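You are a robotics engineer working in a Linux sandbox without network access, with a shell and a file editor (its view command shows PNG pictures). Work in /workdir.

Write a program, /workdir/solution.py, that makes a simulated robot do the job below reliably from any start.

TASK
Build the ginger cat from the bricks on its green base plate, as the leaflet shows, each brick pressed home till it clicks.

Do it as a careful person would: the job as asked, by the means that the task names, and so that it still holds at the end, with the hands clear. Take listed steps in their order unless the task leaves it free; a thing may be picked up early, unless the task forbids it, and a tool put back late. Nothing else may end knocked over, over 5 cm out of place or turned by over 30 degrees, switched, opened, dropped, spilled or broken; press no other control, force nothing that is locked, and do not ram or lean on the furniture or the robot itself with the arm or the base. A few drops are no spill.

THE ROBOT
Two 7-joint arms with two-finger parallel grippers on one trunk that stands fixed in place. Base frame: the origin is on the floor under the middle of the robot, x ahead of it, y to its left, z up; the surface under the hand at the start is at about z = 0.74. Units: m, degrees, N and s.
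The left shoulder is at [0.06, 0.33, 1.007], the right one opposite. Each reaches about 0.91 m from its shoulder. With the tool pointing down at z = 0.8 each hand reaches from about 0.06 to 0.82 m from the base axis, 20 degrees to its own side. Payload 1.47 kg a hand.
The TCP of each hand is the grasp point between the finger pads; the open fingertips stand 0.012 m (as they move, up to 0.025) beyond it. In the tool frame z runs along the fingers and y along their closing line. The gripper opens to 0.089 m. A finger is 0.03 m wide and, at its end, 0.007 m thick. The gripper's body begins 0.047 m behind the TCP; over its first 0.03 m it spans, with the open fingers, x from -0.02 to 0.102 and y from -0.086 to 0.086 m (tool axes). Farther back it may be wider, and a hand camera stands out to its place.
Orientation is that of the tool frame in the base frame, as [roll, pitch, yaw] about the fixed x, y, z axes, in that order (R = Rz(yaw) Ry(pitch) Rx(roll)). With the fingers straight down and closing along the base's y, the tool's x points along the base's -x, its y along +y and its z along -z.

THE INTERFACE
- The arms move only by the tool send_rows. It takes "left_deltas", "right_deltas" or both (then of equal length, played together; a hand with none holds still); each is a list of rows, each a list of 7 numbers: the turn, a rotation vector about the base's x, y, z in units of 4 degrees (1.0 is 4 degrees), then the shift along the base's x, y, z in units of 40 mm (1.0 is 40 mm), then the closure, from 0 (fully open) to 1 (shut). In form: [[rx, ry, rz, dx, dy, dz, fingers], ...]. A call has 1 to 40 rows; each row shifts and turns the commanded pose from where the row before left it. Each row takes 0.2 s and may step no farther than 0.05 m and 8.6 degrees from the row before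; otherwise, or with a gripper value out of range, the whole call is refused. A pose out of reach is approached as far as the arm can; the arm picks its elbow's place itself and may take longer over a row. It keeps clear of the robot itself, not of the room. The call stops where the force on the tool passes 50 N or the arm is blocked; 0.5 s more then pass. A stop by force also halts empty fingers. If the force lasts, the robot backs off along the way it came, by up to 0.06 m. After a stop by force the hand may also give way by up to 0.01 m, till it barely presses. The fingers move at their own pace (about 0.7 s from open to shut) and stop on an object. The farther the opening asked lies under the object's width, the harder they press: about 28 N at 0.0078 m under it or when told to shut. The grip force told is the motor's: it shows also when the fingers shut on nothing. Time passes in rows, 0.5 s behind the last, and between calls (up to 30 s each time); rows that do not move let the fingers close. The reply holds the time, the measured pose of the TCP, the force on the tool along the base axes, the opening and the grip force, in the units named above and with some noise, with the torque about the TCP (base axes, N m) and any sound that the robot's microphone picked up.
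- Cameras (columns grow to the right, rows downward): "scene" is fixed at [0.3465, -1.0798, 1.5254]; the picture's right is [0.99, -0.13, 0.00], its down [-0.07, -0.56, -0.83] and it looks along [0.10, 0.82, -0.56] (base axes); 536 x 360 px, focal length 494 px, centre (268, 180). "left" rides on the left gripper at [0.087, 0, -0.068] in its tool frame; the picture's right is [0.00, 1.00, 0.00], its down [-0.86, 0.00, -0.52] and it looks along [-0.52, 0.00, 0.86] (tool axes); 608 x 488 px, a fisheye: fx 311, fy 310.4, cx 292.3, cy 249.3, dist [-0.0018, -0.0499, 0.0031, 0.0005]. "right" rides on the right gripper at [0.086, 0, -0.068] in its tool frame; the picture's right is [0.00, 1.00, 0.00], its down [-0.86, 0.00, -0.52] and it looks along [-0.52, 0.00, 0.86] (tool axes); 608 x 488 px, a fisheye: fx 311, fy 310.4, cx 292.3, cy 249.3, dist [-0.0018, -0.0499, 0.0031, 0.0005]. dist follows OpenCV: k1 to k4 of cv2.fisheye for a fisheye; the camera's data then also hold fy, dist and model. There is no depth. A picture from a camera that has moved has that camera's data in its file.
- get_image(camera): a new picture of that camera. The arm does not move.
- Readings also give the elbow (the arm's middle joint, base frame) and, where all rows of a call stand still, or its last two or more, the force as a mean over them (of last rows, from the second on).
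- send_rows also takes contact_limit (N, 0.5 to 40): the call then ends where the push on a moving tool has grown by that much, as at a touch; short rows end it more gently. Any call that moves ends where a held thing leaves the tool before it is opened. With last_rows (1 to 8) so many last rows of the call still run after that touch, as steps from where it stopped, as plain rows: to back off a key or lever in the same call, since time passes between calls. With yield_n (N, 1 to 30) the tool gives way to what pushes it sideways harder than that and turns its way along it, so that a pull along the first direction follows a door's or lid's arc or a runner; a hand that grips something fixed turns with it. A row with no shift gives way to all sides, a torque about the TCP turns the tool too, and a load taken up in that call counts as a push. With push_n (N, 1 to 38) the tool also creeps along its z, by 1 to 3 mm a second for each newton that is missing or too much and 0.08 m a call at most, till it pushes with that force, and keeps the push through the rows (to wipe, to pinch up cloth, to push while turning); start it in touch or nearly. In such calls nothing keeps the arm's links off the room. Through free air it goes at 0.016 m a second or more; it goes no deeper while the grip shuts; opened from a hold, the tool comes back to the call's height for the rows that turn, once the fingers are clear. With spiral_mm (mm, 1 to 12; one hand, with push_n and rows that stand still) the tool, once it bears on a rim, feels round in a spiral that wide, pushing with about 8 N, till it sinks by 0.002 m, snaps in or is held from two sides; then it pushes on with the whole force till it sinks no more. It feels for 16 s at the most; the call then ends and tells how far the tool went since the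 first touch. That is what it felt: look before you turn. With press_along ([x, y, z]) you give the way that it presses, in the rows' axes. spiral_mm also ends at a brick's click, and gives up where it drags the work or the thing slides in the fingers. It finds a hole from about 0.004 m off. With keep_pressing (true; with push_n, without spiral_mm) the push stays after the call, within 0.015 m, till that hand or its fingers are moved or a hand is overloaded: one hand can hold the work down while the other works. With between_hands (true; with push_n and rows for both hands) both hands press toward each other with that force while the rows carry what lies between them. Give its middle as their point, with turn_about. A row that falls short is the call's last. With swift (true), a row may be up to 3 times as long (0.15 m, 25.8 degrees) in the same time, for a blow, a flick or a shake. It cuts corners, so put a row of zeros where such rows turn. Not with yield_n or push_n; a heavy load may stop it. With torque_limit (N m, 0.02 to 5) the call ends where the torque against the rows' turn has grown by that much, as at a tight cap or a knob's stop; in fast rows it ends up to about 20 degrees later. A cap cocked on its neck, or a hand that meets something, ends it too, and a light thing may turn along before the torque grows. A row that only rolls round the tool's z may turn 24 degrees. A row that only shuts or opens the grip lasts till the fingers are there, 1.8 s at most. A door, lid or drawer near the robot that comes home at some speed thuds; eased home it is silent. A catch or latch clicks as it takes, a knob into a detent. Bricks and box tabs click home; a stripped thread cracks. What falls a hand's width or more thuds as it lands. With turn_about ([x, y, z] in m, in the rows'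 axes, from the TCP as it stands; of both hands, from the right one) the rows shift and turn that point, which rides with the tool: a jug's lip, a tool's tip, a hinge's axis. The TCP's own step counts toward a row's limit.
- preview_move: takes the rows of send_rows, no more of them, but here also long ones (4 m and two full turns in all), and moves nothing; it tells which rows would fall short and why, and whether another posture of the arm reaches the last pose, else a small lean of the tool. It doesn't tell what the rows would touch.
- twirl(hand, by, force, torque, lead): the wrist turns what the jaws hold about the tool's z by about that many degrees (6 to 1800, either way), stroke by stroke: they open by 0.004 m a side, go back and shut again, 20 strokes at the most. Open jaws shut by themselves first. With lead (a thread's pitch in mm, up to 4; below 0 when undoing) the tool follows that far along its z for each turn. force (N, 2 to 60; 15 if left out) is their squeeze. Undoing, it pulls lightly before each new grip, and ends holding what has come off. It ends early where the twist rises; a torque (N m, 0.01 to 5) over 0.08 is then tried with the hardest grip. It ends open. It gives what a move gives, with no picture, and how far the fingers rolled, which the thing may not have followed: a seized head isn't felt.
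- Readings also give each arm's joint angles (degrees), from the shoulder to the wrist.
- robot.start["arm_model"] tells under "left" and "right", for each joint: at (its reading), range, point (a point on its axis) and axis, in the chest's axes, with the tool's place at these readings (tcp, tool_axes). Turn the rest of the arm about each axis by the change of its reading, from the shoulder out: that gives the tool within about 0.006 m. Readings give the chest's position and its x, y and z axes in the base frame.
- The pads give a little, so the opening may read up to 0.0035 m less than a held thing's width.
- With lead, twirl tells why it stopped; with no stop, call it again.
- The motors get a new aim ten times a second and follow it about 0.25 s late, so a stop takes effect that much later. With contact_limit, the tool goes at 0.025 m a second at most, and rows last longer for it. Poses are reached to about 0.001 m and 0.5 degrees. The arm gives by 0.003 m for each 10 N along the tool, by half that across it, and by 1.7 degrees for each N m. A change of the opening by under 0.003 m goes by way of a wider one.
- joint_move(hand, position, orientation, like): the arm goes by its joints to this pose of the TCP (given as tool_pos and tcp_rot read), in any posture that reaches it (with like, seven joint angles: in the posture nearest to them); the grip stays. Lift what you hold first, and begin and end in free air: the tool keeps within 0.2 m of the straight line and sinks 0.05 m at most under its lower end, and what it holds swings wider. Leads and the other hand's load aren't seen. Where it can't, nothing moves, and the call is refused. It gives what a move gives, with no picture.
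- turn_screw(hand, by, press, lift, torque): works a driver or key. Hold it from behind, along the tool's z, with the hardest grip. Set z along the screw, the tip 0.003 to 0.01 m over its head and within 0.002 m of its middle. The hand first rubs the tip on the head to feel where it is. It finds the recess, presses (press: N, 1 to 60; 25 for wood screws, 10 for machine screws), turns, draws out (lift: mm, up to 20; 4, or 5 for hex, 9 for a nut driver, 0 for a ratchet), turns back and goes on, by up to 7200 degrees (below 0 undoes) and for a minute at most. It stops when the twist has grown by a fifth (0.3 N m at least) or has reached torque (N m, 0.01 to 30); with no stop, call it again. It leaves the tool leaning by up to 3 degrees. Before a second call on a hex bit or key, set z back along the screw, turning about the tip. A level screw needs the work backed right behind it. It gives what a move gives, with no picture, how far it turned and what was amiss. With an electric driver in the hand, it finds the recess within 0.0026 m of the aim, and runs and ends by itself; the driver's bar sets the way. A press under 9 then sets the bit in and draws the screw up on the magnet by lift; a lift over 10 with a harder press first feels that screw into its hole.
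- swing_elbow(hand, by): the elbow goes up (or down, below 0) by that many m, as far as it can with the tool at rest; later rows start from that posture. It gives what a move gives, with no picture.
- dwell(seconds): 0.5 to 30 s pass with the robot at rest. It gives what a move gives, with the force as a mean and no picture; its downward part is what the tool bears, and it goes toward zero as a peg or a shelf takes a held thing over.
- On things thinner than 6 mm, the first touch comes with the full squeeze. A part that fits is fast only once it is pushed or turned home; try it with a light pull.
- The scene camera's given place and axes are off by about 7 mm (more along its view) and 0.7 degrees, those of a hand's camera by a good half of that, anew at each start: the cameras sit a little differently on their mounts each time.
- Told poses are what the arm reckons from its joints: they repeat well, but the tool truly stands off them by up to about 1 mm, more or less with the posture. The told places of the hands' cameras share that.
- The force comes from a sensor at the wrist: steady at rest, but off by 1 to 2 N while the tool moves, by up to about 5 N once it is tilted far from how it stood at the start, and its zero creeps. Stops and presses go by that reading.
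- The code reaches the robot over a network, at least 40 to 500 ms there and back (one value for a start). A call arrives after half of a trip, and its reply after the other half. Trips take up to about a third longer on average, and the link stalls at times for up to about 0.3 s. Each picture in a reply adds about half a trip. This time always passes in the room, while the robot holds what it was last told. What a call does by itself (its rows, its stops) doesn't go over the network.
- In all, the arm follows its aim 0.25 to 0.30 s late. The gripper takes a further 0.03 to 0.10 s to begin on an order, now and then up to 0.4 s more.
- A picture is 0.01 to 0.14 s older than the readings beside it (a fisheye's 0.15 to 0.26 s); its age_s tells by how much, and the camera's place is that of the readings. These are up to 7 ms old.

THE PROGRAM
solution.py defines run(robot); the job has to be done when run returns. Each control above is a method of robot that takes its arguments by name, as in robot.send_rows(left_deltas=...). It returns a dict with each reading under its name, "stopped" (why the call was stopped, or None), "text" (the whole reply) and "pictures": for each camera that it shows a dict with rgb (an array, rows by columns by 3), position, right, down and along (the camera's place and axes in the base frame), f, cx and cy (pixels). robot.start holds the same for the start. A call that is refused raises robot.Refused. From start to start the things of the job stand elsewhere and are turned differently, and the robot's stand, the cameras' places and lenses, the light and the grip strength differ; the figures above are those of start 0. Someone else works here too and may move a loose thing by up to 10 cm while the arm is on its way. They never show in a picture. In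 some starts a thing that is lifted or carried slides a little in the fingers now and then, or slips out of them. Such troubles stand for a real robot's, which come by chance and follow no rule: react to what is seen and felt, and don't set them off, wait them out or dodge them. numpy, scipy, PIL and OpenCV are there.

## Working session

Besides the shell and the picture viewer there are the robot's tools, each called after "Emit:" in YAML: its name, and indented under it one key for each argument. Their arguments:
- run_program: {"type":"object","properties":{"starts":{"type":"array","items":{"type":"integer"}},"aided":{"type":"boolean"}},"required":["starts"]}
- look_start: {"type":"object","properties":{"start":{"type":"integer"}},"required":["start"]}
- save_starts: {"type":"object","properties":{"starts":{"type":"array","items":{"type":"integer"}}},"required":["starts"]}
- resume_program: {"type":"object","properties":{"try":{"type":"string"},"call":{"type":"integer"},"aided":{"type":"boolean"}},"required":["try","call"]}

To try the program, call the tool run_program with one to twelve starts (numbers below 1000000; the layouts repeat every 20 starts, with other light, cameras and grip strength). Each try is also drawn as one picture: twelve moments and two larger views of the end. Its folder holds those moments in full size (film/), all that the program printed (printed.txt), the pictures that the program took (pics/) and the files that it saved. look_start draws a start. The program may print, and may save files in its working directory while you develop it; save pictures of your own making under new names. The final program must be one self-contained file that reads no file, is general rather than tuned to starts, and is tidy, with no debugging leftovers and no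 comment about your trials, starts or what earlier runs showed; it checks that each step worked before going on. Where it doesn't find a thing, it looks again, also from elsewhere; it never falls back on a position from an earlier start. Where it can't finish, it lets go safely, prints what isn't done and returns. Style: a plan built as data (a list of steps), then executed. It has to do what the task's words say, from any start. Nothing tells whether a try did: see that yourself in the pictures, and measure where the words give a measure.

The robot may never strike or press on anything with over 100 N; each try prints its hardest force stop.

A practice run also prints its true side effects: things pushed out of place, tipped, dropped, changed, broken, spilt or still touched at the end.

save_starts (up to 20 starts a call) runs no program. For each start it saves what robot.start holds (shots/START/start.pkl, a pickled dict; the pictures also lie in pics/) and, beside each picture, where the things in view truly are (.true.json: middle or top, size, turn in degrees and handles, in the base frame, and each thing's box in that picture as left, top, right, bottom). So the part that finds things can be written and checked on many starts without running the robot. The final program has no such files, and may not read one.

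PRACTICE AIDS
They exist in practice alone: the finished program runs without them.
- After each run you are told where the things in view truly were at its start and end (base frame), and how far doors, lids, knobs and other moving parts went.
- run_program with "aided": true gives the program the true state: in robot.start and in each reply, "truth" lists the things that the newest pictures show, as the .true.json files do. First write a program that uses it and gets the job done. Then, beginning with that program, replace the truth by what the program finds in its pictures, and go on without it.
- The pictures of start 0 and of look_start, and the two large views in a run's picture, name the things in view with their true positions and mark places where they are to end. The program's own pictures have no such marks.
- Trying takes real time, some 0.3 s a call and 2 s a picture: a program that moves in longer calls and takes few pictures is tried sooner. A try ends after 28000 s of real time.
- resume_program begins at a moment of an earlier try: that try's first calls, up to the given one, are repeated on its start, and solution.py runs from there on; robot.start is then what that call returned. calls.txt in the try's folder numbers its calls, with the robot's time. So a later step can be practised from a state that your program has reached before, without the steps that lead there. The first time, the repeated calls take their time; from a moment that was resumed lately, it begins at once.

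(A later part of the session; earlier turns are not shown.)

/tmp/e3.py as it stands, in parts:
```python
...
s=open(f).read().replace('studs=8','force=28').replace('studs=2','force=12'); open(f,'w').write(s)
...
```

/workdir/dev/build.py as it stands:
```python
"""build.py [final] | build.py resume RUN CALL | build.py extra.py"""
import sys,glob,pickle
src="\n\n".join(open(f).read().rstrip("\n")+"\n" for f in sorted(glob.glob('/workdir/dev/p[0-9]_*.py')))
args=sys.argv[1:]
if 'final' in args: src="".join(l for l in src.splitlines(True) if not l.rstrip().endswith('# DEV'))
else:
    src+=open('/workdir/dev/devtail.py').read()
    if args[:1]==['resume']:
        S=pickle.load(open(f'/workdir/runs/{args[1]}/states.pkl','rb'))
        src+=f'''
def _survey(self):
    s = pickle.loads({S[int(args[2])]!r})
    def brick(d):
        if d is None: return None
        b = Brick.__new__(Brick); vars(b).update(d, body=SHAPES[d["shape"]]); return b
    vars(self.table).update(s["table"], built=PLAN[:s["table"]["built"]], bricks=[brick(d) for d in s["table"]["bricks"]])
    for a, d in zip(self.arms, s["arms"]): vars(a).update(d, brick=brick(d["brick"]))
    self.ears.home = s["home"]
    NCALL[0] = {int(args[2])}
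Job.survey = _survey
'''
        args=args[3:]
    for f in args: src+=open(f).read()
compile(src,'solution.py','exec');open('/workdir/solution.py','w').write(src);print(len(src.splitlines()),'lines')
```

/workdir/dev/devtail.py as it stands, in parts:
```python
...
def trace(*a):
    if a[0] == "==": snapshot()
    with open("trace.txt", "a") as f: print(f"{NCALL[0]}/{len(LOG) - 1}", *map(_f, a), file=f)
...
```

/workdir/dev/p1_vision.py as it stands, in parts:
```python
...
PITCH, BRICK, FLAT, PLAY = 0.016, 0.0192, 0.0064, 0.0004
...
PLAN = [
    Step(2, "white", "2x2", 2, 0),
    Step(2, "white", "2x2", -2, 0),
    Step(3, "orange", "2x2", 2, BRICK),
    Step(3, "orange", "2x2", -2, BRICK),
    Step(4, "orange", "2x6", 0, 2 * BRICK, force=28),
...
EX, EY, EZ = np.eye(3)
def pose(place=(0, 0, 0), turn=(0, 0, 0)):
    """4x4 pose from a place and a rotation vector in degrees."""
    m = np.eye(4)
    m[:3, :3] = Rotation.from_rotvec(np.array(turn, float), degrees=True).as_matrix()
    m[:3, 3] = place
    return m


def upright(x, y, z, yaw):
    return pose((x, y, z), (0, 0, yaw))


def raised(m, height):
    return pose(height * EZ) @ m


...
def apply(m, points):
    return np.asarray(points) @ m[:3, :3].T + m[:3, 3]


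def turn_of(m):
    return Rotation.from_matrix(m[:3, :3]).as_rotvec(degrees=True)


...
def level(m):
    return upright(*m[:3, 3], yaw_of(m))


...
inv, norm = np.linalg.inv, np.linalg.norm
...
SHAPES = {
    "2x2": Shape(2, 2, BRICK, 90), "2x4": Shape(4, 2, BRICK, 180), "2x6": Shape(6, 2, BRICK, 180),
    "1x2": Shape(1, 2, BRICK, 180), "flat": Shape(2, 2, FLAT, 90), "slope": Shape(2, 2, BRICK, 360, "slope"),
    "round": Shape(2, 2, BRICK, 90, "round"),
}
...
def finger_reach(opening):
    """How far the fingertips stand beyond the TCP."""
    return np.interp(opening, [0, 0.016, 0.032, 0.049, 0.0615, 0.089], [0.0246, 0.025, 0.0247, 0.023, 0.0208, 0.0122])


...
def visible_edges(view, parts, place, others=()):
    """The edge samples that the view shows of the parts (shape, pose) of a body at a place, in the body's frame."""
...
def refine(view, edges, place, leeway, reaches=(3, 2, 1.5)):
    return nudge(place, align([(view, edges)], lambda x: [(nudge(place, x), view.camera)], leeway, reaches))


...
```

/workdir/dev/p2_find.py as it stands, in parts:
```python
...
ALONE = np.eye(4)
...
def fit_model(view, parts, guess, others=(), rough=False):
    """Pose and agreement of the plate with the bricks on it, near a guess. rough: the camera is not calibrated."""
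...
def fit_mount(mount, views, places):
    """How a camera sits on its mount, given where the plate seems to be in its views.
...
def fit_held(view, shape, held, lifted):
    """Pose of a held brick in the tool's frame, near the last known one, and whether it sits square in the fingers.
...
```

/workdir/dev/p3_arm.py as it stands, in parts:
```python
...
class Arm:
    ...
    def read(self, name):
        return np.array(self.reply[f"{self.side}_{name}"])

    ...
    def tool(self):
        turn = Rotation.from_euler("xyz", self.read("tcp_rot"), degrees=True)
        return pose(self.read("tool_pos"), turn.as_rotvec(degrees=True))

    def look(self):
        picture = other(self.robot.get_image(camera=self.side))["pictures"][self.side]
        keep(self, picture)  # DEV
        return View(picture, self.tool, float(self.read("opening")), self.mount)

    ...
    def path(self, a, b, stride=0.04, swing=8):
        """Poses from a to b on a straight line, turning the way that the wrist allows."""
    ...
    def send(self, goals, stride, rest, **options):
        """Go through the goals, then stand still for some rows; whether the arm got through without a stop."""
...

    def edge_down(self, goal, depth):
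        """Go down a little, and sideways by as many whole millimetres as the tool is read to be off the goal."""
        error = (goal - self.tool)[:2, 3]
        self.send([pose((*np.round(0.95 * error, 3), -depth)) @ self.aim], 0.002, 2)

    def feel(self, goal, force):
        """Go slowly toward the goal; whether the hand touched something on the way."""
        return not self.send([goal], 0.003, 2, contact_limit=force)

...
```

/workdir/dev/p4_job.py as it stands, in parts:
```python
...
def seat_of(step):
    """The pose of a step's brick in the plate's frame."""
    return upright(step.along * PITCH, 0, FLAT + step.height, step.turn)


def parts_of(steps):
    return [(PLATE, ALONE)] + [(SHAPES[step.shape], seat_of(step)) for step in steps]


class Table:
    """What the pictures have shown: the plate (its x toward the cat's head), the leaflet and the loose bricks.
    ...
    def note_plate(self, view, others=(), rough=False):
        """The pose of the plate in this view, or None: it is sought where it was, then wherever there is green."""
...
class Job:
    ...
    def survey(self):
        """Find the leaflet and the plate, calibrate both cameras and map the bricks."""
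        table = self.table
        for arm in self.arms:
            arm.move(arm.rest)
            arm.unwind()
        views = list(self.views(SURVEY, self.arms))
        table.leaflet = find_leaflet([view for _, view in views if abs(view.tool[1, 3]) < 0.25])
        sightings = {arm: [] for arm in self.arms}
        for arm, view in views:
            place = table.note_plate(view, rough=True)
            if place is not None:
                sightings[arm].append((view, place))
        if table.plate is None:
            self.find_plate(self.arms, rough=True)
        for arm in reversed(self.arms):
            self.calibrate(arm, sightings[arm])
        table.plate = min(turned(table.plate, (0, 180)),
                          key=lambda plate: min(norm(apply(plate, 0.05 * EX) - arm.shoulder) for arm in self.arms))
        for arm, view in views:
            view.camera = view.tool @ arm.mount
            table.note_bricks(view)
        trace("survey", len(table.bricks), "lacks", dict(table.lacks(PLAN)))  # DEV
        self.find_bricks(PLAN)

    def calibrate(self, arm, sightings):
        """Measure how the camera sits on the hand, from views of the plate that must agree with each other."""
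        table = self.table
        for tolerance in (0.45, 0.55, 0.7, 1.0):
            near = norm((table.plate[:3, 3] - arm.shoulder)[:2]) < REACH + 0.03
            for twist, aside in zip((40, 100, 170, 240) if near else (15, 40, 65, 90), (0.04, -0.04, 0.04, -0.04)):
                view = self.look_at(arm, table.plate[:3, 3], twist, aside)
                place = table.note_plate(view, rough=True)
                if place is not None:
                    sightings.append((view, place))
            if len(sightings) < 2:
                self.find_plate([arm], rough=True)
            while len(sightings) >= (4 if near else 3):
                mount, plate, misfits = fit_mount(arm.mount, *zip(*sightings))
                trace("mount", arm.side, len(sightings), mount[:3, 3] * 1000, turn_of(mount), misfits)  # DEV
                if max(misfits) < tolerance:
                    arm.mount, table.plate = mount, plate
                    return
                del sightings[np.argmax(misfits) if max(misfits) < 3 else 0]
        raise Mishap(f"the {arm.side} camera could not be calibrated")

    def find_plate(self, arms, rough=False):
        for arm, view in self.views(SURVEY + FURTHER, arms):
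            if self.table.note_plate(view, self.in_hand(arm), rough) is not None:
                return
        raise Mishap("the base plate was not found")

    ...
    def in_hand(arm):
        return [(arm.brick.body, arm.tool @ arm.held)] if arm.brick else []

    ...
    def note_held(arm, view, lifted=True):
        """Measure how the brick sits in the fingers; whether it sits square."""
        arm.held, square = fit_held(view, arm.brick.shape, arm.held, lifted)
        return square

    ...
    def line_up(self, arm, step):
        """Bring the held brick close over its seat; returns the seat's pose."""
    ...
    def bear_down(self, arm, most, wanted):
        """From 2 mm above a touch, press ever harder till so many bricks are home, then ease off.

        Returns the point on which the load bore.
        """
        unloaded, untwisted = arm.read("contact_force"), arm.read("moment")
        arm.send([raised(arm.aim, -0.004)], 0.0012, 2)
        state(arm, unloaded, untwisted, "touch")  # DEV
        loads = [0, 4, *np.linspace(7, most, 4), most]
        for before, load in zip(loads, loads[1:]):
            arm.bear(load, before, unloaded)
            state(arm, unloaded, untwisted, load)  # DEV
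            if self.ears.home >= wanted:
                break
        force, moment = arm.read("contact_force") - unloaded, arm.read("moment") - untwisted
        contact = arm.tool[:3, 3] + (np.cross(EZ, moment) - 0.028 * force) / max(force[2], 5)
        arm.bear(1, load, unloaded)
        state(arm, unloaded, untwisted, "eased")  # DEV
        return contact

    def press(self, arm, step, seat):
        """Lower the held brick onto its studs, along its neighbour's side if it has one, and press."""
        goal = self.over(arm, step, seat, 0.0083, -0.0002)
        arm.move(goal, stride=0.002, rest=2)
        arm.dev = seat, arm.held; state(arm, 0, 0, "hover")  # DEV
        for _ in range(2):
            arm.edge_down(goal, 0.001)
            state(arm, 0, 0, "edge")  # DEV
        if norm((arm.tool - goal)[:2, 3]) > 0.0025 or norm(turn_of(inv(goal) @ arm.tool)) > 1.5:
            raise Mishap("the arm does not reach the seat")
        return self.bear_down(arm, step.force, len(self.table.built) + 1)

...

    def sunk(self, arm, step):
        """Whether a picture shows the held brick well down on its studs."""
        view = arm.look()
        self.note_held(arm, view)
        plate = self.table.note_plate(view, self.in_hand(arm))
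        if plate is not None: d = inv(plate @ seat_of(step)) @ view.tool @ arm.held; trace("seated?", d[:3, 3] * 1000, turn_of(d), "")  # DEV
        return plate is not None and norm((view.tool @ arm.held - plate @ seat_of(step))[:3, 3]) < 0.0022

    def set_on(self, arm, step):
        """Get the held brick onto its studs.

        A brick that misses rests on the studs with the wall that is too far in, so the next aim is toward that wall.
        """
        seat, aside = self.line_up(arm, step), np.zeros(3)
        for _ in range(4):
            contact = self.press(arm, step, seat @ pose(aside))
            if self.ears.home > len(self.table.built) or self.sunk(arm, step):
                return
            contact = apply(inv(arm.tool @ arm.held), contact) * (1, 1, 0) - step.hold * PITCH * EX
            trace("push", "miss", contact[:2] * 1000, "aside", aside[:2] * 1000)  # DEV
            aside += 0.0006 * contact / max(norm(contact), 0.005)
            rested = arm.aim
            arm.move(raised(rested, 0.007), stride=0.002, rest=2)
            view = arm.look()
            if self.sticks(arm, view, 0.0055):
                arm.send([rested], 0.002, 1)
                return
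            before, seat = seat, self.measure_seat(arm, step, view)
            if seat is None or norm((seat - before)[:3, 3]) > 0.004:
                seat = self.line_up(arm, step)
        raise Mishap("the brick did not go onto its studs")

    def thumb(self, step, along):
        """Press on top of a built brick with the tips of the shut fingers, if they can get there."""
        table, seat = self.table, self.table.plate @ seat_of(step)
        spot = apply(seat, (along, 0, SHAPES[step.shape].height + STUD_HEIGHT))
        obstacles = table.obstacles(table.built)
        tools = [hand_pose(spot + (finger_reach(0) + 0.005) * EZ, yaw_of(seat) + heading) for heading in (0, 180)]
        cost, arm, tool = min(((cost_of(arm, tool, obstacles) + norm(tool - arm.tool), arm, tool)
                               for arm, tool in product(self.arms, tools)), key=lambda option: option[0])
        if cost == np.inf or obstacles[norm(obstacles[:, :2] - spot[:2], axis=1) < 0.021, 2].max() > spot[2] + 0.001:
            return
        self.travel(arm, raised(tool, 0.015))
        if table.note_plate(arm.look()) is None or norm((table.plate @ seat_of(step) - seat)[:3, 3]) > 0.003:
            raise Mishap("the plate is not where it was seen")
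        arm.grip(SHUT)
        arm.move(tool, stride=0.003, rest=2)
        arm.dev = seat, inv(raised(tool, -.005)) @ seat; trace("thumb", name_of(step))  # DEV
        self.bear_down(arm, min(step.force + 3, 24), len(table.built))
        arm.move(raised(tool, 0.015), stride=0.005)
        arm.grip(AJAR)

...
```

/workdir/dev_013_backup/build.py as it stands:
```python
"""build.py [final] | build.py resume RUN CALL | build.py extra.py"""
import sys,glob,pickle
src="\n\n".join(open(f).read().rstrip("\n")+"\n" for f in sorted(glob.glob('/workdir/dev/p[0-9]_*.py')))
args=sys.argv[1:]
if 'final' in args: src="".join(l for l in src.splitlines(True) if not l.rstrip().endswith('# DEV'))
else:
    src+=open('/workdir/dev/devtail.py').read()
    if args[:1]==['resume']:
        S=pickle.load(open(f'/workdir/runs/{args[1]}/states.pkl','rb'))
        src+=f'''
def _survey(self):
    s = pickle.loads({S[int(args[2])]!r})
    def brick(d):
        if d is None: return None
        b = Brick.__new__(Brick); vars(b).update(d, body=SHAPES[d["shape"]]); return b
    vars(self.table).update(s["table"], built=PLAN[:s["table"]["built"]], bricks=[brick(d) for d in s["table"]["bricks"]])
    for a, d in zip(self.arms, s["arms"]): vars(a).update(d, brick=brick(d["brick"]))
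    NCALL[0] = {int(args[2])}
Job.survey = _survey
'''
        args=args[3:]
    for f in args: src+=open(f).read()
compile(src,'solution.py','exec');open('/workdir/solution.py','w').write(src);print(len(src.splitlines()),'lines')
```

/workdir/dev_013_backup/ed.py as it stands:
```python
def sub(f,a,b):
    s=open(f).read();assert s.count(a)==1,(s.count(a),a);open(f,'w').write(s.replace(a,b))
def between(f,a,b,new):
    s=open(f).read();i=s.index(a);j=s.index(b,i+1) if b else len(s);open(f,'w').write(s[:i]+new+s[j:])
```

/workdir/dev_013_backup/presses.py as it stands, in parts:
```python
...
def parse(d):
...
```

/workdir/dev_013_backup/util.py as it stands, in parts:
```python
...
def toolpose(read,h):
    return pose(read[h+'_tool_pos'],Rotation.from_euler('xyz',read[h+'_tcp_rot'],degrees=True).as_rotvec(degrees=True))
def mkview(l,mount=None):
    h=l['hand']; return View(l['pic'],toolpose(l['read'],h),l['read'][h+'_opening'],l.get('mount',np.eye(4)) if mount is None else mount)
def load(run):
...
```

```bash
cd /workdir; export OMP_NUM_THREADS=1; cat > dev/t17.py <<'E'
# held height error (from click height) vs. predictors
exec(open('/workdir/dev/util.py').read())
from presses import parse
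import os
R=[]
for d in sorted(sum([glob.glob(f'/workdir/runs/{a}*') for a in sys.argv[1:] if a[0]=='0'],[])):
    r=os.path.basename(d); L=load(r)
    for p in parse(d):
        S=p['S']
        if p['kind']!='press' or not any(s[5] for s in S): continue
        i=int(p['call'].split('/')[1]); j=i
        while L[j-1]['shape']: j-=1
        l=L[j]; v=mkview(l); b=SHAPES[l['shape']]; h0=l['held']; h1=L[j+1]['held']
        # free fits along the sight line: all edges, studs only
        out=[]
        for k in (j,j+1):
            v=mkview(L[k]); pl=v.tool@h1; e=visible_edges(v,[(b,ALONE)],pl)
            for ee in (e,e[e[:,0,2]>b.height+.001]):
                out.append((refine(v,ee,pl,(.004,.001,.004,.1,.1,1),(2,1.5,1.5))-pl)[2,3]*1e3)
        sh=np.array([.06,.33*(1 if l['hand']=='left' else -1)]); t=toolpose(l['read'],l['hand'])
        R.append((int(r[9:]),l['hand']=='left',-S[-1][1][2]-(L[i]['held']-h1)[2,3]*1e3,(h1-h0)[0,3]*1e3,*out,norm(t[:2,3]-sh)))
        if 'v' in sys.argv: print(p['name'].ljust(8),np.round(R[-1],2))
R=np.array(R); pickle.dump(R,open('/tmp/R.pkl','wb'))
print('std',R[:,2:].std(0)); print('corr',np.corrcoef(R[:,2:].T)[0])
for n in np.unique(R[:,0]):
    print(int(n),*[f"{'RL'[a]} n{len(x)} z {x[:,2].mean():.2f}+-{x[:,2].std():.2f} dx {x[:,3].mean():.2f}+-{x[:,3].std():.2f};" for a in (0,1) for x in [R[(R[:,0]==n)&(R[:,1]==a)]] if len(x)])
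E
python dev/t17.py 015 v
```

```text
w2x22    [125.     0.    -0.34   0.03  -0.89  -0.36  -0.7   -0.32   0.47]
w2x22    [125.     1.     0.53   0.34  -0.04   0.46   0.26   0.66   0.41]
o2x23    [125.     0.    -0.33   0.18  -0.71  -0.75  -0.72  -0.7    0.39]
o2x23    [125.     1.     0.7    0.13  -0.24   0.11  -0.11  -0.49   0.63]
o2x64    [125.     0.    -0.27  -0.26  -0.17  -0.04  -0.11  -0.04   0.48]
w2x25    [125.     0.     0.22  -0.34  -0.65  -0.19  -0.44  -0.46   0.54]
b2x25    [125.     0.    -0.34   0.04  -0.47   0.06  -0.72  -0.35   0.57]
o2x25    [125.     1.     1.66  -0.06  -0.15   0.    -1.13  -1.32   0.47]
rflat6   [125.     0.    -0.3    0.01  -1.15  -0.15  -0.86  -0.4    0.4 ]
o2x26    [125.     1.     0.83   0.    -0.23   0.1   -0.02   0.23   0.67]
w2x47    [125.     0.    -0.37   0.12  -0.11  -0.11  -0.23  -0.17   0.6 ]
b2x27    [125.     1.    -0.03   0.19   0.69   0.75   0.44   0.19   0.4 ]
l1x28    [125.     0.    -0.21   0.14  -0.49  -0.74  -0.7   -0.61   0.54]
o2x28    [125.     0.    -0.09  -0.19  -0.59  -0.54  -0.38  -0.25   0.49]
l1x28    [125.     0.    -0.18  -0.    -1.2   -0.39  -1.34  -0.19   0.57]
oslope9  [125.     0.    -0.25   0.18  -0.41  -0.54  -0.63  -1.     0.56]
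oslope9  [125.     1.     0.14   0.08  -0.39   0.09  -0.39  -0.35   0.69]
wround9  [125.     0.     0.38   0.65  -0.89  -0.26  -0.91  -0.37   0.49]
w2x22    [131.     0.    -0.23   0.01  -0.53  -0.21  -0.78  -0.64   0.49]
w2x22    [131.     0.    -0.2    0.24  -0.34   0.27  -0.11  -0.09   0.57]
o2x23    [131.     0.     0.13  -0.26  -0.4   -0.37  -0.39  -0.55   0.4 ]
o2x23    [131.     0.     0.14   0.1   -0.32  -0.25  -0.74  -1.23   0.5 ]
o2x64    [131.     0.     0.15   0.1   -0.21  -0.1   -0.19  -0.05   0.64]
w2x25    [131.     0.    -0.1    0.61  -0.4   -0.28  -0.48  -0.57   0.57]
b2x25    [131.     0.    -0.26  -0.09  -0.33  -0.25  -0.88  -0.1    0.4 ]
o2x25    [131.     0.    -0.12   0.03  -0.98   0.16  -1.32  -0.77   0.47]
rflat6   [131.     0.     0.56  -0.08  -0.05  -0.05  -0.2   -0.25   0.69]
o2x26    [131.     0.    -0.01  -0.34  -0.23  -0.05  -0.21   0.17   0.52]
w2x47    [131.     0.     0.18  -0.14   0.17   0.44   0.14   0.27   0.53]
b2x27    [131.     0.     0.04  -0.4    0.03  -0.16  -0.44  -0.41   0.71]
l1x28    [131.     0.    -0.65   0.09  -1.11  -0.76  -0.79  -0.37   0.53]
o2x28    [131.     0.     0.06  -0.34  -0.37  -0.05  -0.5   -0.31   0.58]
l1x28    [131.     0.     0.69  -0.09  -0.37  -0.41  -0.39   0.1    0.64]
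oslope9  [131.     0.     0.47   0.19  -0.32  -0.61  -0.13  -0.6    0.57]
oslope9  [131.     0.     0.31  -0.58  -0.17  -0.37  -0.56  -0.58   0.56]
wround9  [131.     0.    -0.    -0.28  -0.53   0.27  -0.63   0.06   0.59]
std [0.434 0.255 0.377 0.342 0.4   0.404 0.088]
corr [ 1.    -0.043  0.364  0.254  0.169 -0.069  0.225]
125 R n12 z -0.17+-0.23 dx 0.05+-0.24; L n6 z 0.64+-0.55 dx 0.11+-0.13;
131 R n18 z 0.06+-0.31 dx -0.07+-0.27;
```

```bash
cd /workdir; export OMP_NUM_THREADS=1; cat > dev/t18.py <<'E'
exec(open('/workdir/dev/util.py').read())
import os
from itertools import combinations
for d in sorted(sum([glob.glob(f'/workdir/runs/{a}*') for a in sys.argv[1:] if a[0]=='0'],[])):
    r=os.path.basename(d); L=pickle.load(open(d+'/log.pkl','rb'))
    for h in ('left','right'):
        H=[l for l in L if l['hand']==h]; ls=[l for l in H if np.allclose(l['mount'],H[0]['mount'])][-7:]
        for l in ls: l['pic']['rgb']=cv2.imdecode(l['pic']['rgb'],1)
        p=ls[0]['pic']; M=inv(toolpose(ls[0]['read'],h))@pose(p['position'],Rotation.from_matrix(np.array([p[k] for k in ('right','down','along')]).T).as_rotvec(degrees=True))
        S=[(v,Table().note_plate(v,rough=True)) for v in (mkview(l,M) for l in ls)]; S=[s for s in S if s[1] is not None]
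        if len(S)<4: continue
        S=[(v,p if p[:3,0]@S[0][1][:3,0]>0 else p@upright(0,0,0,180)) for v,p in S]
        m4,pl,f4=fit_mount(M,*zip(*S[-4:])); ma,_,fa=fit_mount(M,*zip(*S))
        res=[((v.tool@m4@inv(v.camera)@p)-pl)[:3,3]*1e3 for v,p in S]
        print(r[9:],h[0],'close',np.round(max(f4),2),'all',np.round(max(fa),2),'diff',((ma-m4)[:3,3]*1e3).round(1),'far views off by',*[x.round(1) for x in res[:-4]])
E
python dev/t18.py 015 013
```

```text
100 l close 0.17 all 0.24 diff [1.  0.3 0.2] far views off by [ 0.2 -0.6 -0.7] [-0.4 -0.2  0.1]
100 r close 0.28 all 0.34 diff [1.1 0.4 0.5] far views off by [0.2 0.6 0.5]
101 l close 0.27 all 0.65 diff [-1.   2.4 -0.6] far views off by [-1.5  0.4 -0.9]
101 r close 0.13 all 0.61 diff [-1.7 -2.3 -0.9] far views off by [-1.6 -0.4 -2.2]
102 l close 0.14 all 0.17 diff [-0.1 -0.4 -0.1] far views off by [0.2 0.1 0. ]
102 r close 0.14 all 0.31 diff [-0.6  0.  -0.3] far views off by [ 0.2 -0.1  0.4] [-0.4 -0.6 -0.8]
103 l close 0.16 all 0.17 diff [-0.6  0.3 -0.1] far views off by [-0.1  0.2  0.5]
103 r close 0.17 all 0.28 diff [ 0.6 -0.2  0. ] far views off by [-0.1  0.6 -0. ] [ 0.1 -0.3  0.7]
105 l close 0.2 all 0.2 diff [0. 0. 0.] far views off by
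105 r close 0.18 all 0.51 diff [-2.2 -3.5 -1.2] far views off by [-0.6 -0.4 -6.8]
108 l close 0.12 all 0.14 diff [-0.1 -0.2 -0.1] far views off by [0.2 0.  0. ]
108 r close 0.13 all 0.14 diff [ 0.1 -0.2 -0. ] far views off by [-0.   0.1  0.2] [-0.1 -0.1  0. ]
109 l close 0.19 all 0.45 diff [-0.   0.1 -0.2] far views off by [-0.1 -0.5  0.5] [0.1 0.7 0.3]
109 r close 0.16 all 0.18 diff [-0.1 -0.2 -0.1] far views off by [-0.2 -0.  -0. ] [-0.  -0.3  0. ]
111 r close 0.26 all 0.26 diff [0. 0. 0.] far views off by
125 l close 0.23 all 0.68 diff [-1.6  3.8 -0.9] far views off by [-1.2 -0.1 -3.2] [-2.2  1.4 -4.6]
125 r close 0.2 all 0.67 diff [-2.  -3.4 -0.9] far views off by [-0.2 -0.1 -7.5]
131 l close 0.22 all 0.22 diff [0. 0. 0.] far views off by
131 r close 0.18 all 0.65 diff [ 0.7 -4.4 -0.4] far views off by [-1.6  2.2 -4.2] [-1.2  0.1 -5.6]
```

```bash
cd /workdir; export OMP_NUM_THREADS=1; cat > dev/t19.py <<'E'
# for misses: true offset (from the later seated picture, same grip) vs moment hint
exec(open('/workdir/dev/util.py').read())
from presses import parse
import os
for d in sorted(glob.glob('/workdir/runs/013*')):
    r=os.path.basename(d); L=load(r); P=[p for p in parse(d) if p['kind']=='press' and len(p['S'])>3]
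    def grip(p):
        j=int(p['call'].split('/')[1])
        while L[j-1]['shape']: j-=1
        return j
    def rel(i,held):
        l=L[i]; v=mkview(l); step=PLAN[l['built']]
        pl,q=fit_model(v,parts_of(PLAN[:l['built']]),l['plate'],[(SHAPES[l['shape']],v.tool@held)])
        return level(pl@seat_of(step)),v
    for j in sorted({grip(p) for p in P}):
        G=[p for p in P if grip(p)==j]
        if len(G)<2 or G[-1]['S'][0][1][2]-G[-1]['S'][-1][1][2]<2.5: continue
        held=fit_held(mkview(L[j]),L[j]['shape'],L[j]['held'],False)[0]
        k=int(G[-1]['call'].split('/')[1])+1; seat,v=rel(k,held); e=(inv(seat)@v.tool@held)[:3,3]*1e3
        for p in G[:-1]:
            i=int(p['call'].split('/')[1])+1; seat,v=rel(i,held); m=(inv(seat)@v.tool@held)[:3,3]*1e3
            print(r[9:],p['name'].ljust(8),'seated',e.round(1),'lifted off by',(m-e)[:2].round(1),'touch xy',np.round(p['S'][0][1],1),'hint',p['S'][-2][4],'F3',np.round(p['S'][1][3],1))
E
python dev/t19.py; python dev/presses.py 015_start131 "235<c<290 or 425<c<463" | cut -c1-190
```

```text
100 b2x25    seated [ 0.1  0.2 -0. ] lifted off by [-1.2 -0.3] touch xy [ 0.1 -0.6  2.9] hint [11.0, -1.0] F3 [-0.8 -0.2  2.6]
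101 o2x26    seated [ 1.1  0.8 -0.3] lifted off by [-2.3 -1.4] touch xy [-0.8 -0.3  4. ] hint [13.0, -10.0] F3 [-0.4  0.2  2.6]
101 b2x27    seated [ 0.3 -0.4  0.1] lifted off by [-0.4  1.4] touch xy [-1.   0.4  4.3] hint [7.0, -11.0] F3 [-0.2  0.3  2.4]
102 o2x26    seated [ 0.3 -0.  -0.5] lifted off by [-0.7  1. ] touch xy [-0.3  0.4  4. ] hint [11.0, -10.0] F3 [0.2 0.3 3.1]
102 l1x28    seated [ 1.8 -0.5 -2. ] lifted off by [-0.9  1. ] touch xy [0.7 0.5 3.7] hint [-6.0, -10.0] F3 [1.  0.3 2.8]
102 o2x28    seated [ 0.3 -0.3 -0.2] lifted off by [-1.5  0.1] touch xy [ 0.4 -0.5  4.8] hint [-1.0, -5.0] F3 [-0.1  0.1  2.9]
102 oslope9  seated [-0.5 -0.1 -0.2] lifted off by [-0.8 -0.5] touch xy [-0.6 -0.2  4. ] hint [4.0, 4.0] F3 [-0.2 -1.   2.8]
103 o2x26    seated [-0.3 -0.  -0. ] lifted off by [-0.7 -0.7] touch xy [-0.5 -0.4  4.1] hint [12.0, -12.0] F3 [0.3 0.5 2.9]
103 o2x26    seated [-0.3 -0.  -0. ] lifted off by [-0.2 -2.9] touch xy [-0.4 -0.2  3.9] hint [7.0, 1.0] F3 [-0.4 -0.3  2.8]
105 w2x22    seated [ 0.5  1.3 -0.7] lifted off by [-0.7  0.7] touch xy [-0.2  0.3  3.4] hint [6.0, -3.0] F3 [-0.3  0.5  2.7]
105 o2x23    seated [ 0.5 -0.3 -0.4] lifted off by [-1.8  0. ] touch xy [0.4 0.2 3.1] hint [11.0, -11.0] F3 [ 0.4 -0.6  2.5]
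105 o2x23    seated [ 0.5 -0.3 -0.4] lifted off by [-2.7 -0.5] touch xy [-0.5  0.4  3.1] hint [9.0, -6.0] F3 [-0.1  0.7  2.7]
105 o2x64    seated [-0.1  0.1 -1. ] lifted off by [1.1 0.8] touch xy [0.8 0.6 3.8] hint [-18.0, -12.0] F3 [ 0.2 -0.5  3.3]
109 b2x25    seated [ 0.2  0.  -0.4] lifted off by [-1. -0.] touch xy [-0.8 -0.   3.7] hint [1.0, -5.0] F3 [-0.3 -0.4  2.8]
109 o2x25    seated [-0.1 -0.1  0. ] lifted off by [-1.4  0.1] touch xy [-0.4  0.3  4.3] hint [6.0, -8.0] F3 [-0.6 -0.3  2.9]
111 w2x22    seated [ 0.   1.2 -0.3] lifted off by [-1.2 -0.2] touch xy [-0.5 -0.4  3.6] hint [10.0, -4.0] F3 [ 0.  -1.3  3.8]
015_start131
252/55 o2x25 p xy-0.5,-0.0 3.8/4 3.8/3 3.8/7 3.8/10 3.8/15 3.8/16 3.8/19 3.8/3 tilt-0.1,-0.2 at2,-4 [-0.68 -0.29 3.81] [0.08 -0.20
266/57 o2x25 p xy0.4,0.6 3.5/1 3.1/4 3.0/7 2.5/8 -0.1/11! -0.0/4 tilt0.3,0.2 at-4,-8 
439/92 l1x28 p xy0.9,1.1 4.4/4 4.3/3 4.1/6 4.2/9 4.1/10 4.0/12 3.9/11 4.0/3 tilt0.1,-0.1 at5,-12 [-0.01 1.00 3.78] [-0.39 0.05
453/94 l1x28 p xy0.6,0.2 3.0/0 2.2/4 0.5/5 -0.6/6! -0.6/3 tilt0.2,-0.2 at3,-11 
```

```bash
cd /workdir; cat > /tmp/e5.py <<'E'
import sys; sys.path.insert(0,'/workdir/dev')
from ed import *
f='/workdir/dev/p4_job.py'
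between(f,'        sightings = {arm: []','        table.plate = min(','''        for _, view in views:
            table.note_plate(view, rough=True)
        if table.plate is None:
            self.find_plate(self.arms, rough=True)
        for arm in reversed(self.arms):
            self.calibrate(arm)
''')
sub(f,'def calibrate(self, arm, sightings):','def calibrate(self, arm):')
sub(f,'''        table = self.table
        for tolerance in (0.45,''','''        table, sightings = self.table, []
        for tolerance in (0.4,''')
sub(f,'"""From 2 mm above a touch, press','"""From just above a touch, press')
sub(f,'raised(arm.aim, -0.004)], 0.0012, 2)','raised(arm.aim, -0.003)], 0.0012, 2)')
sub(f,'''        for _ in range(2):
            arm.edge_down(goal, 0.001)''','''        for tolerance in (0.00053, 0.0006, 0.0007):
            arm.edge_down(goal, tolerance)''')
sub(f,'(finger_reach(0) + 0.005)','(finger_reach(0) + 0.004)')
sub(f,'raised(tool, -.005)','raised(tool, -.004)')
between(f,'    def sunk(','            rested = arm.aim','''    def rests_at(self, arm, step):
        """How far a picture shows the held brick to be from its seat, or None."""
        view = arm.look()
        self.note_held(arm, view)
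        plate = self.table.note_plate(view, self.in_hand(arm))
        if plate is not None: d = inv(plate @ seat_of(step)) @ view.tool @ arm.held; trace("seated?", d[:3, 3] * 1000, turn_of(d), "-")  # DEV
        return None if plate is None else (view.tool @ arm.held - plate @ seat_of(step))[:3, 3]

    def set_on(self, arm, step):
        """Get the held brick onto its studs.

        A brick that misses rests on top of the studs, which tells how far from the camera it truly is. It rests there
        with the wall that is too far in, so the next aim is toward that wall.
        """
        seat, aside = self.line_up(arm, step), 0
        for _ in range(5):
            contact = self.press(arm, step, seat @ pose(aside * EX))
            if self.ears.home > len(self.table.built):
                return
            off = self.rests_at(arm, step)
            if off is not None and norm(off) < 0.0022:
                return
            if off is not None and norm(off[:2]) < 0.004:
                sight = arm.mount[:3, 3] - apply(arm.held, arm.brick.body.middle)
                arm.held = pose(0.7 * np.clip(0.004 - off[2], -0.0015, 0.0015) * sight / abs(sight[2])) @ arm.held
            wall = (apply(inv(arm.tool @ arm.held), contact)[0] - step.hold * PITCH) / max(arm.brick.body.half)
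            aside += 0.0005 * np.clip(2 * wall, -1, 1)
            trace("push", "miss", wall, "aside", aside * 1000)  # DEV
''')
f='/workdir/dev/p3_arm.py'
between(f,'    def edge_down','    def feel','''    def edge_down(self, goal, tolerance):
        """Go down by a millimetre, and sideways by as many whole ones as the tool is read to be off the goal."""
        error = (goal - self.tool)[:2, 3]
        self.send([pose((*np.round(error * (abs(error) > tolerance), 3), -0.001)) @ self.aim], 0.002, 2)

''')
E
python /tmp/e5.py && python dev/build.py
```

```text
1550 lines
```

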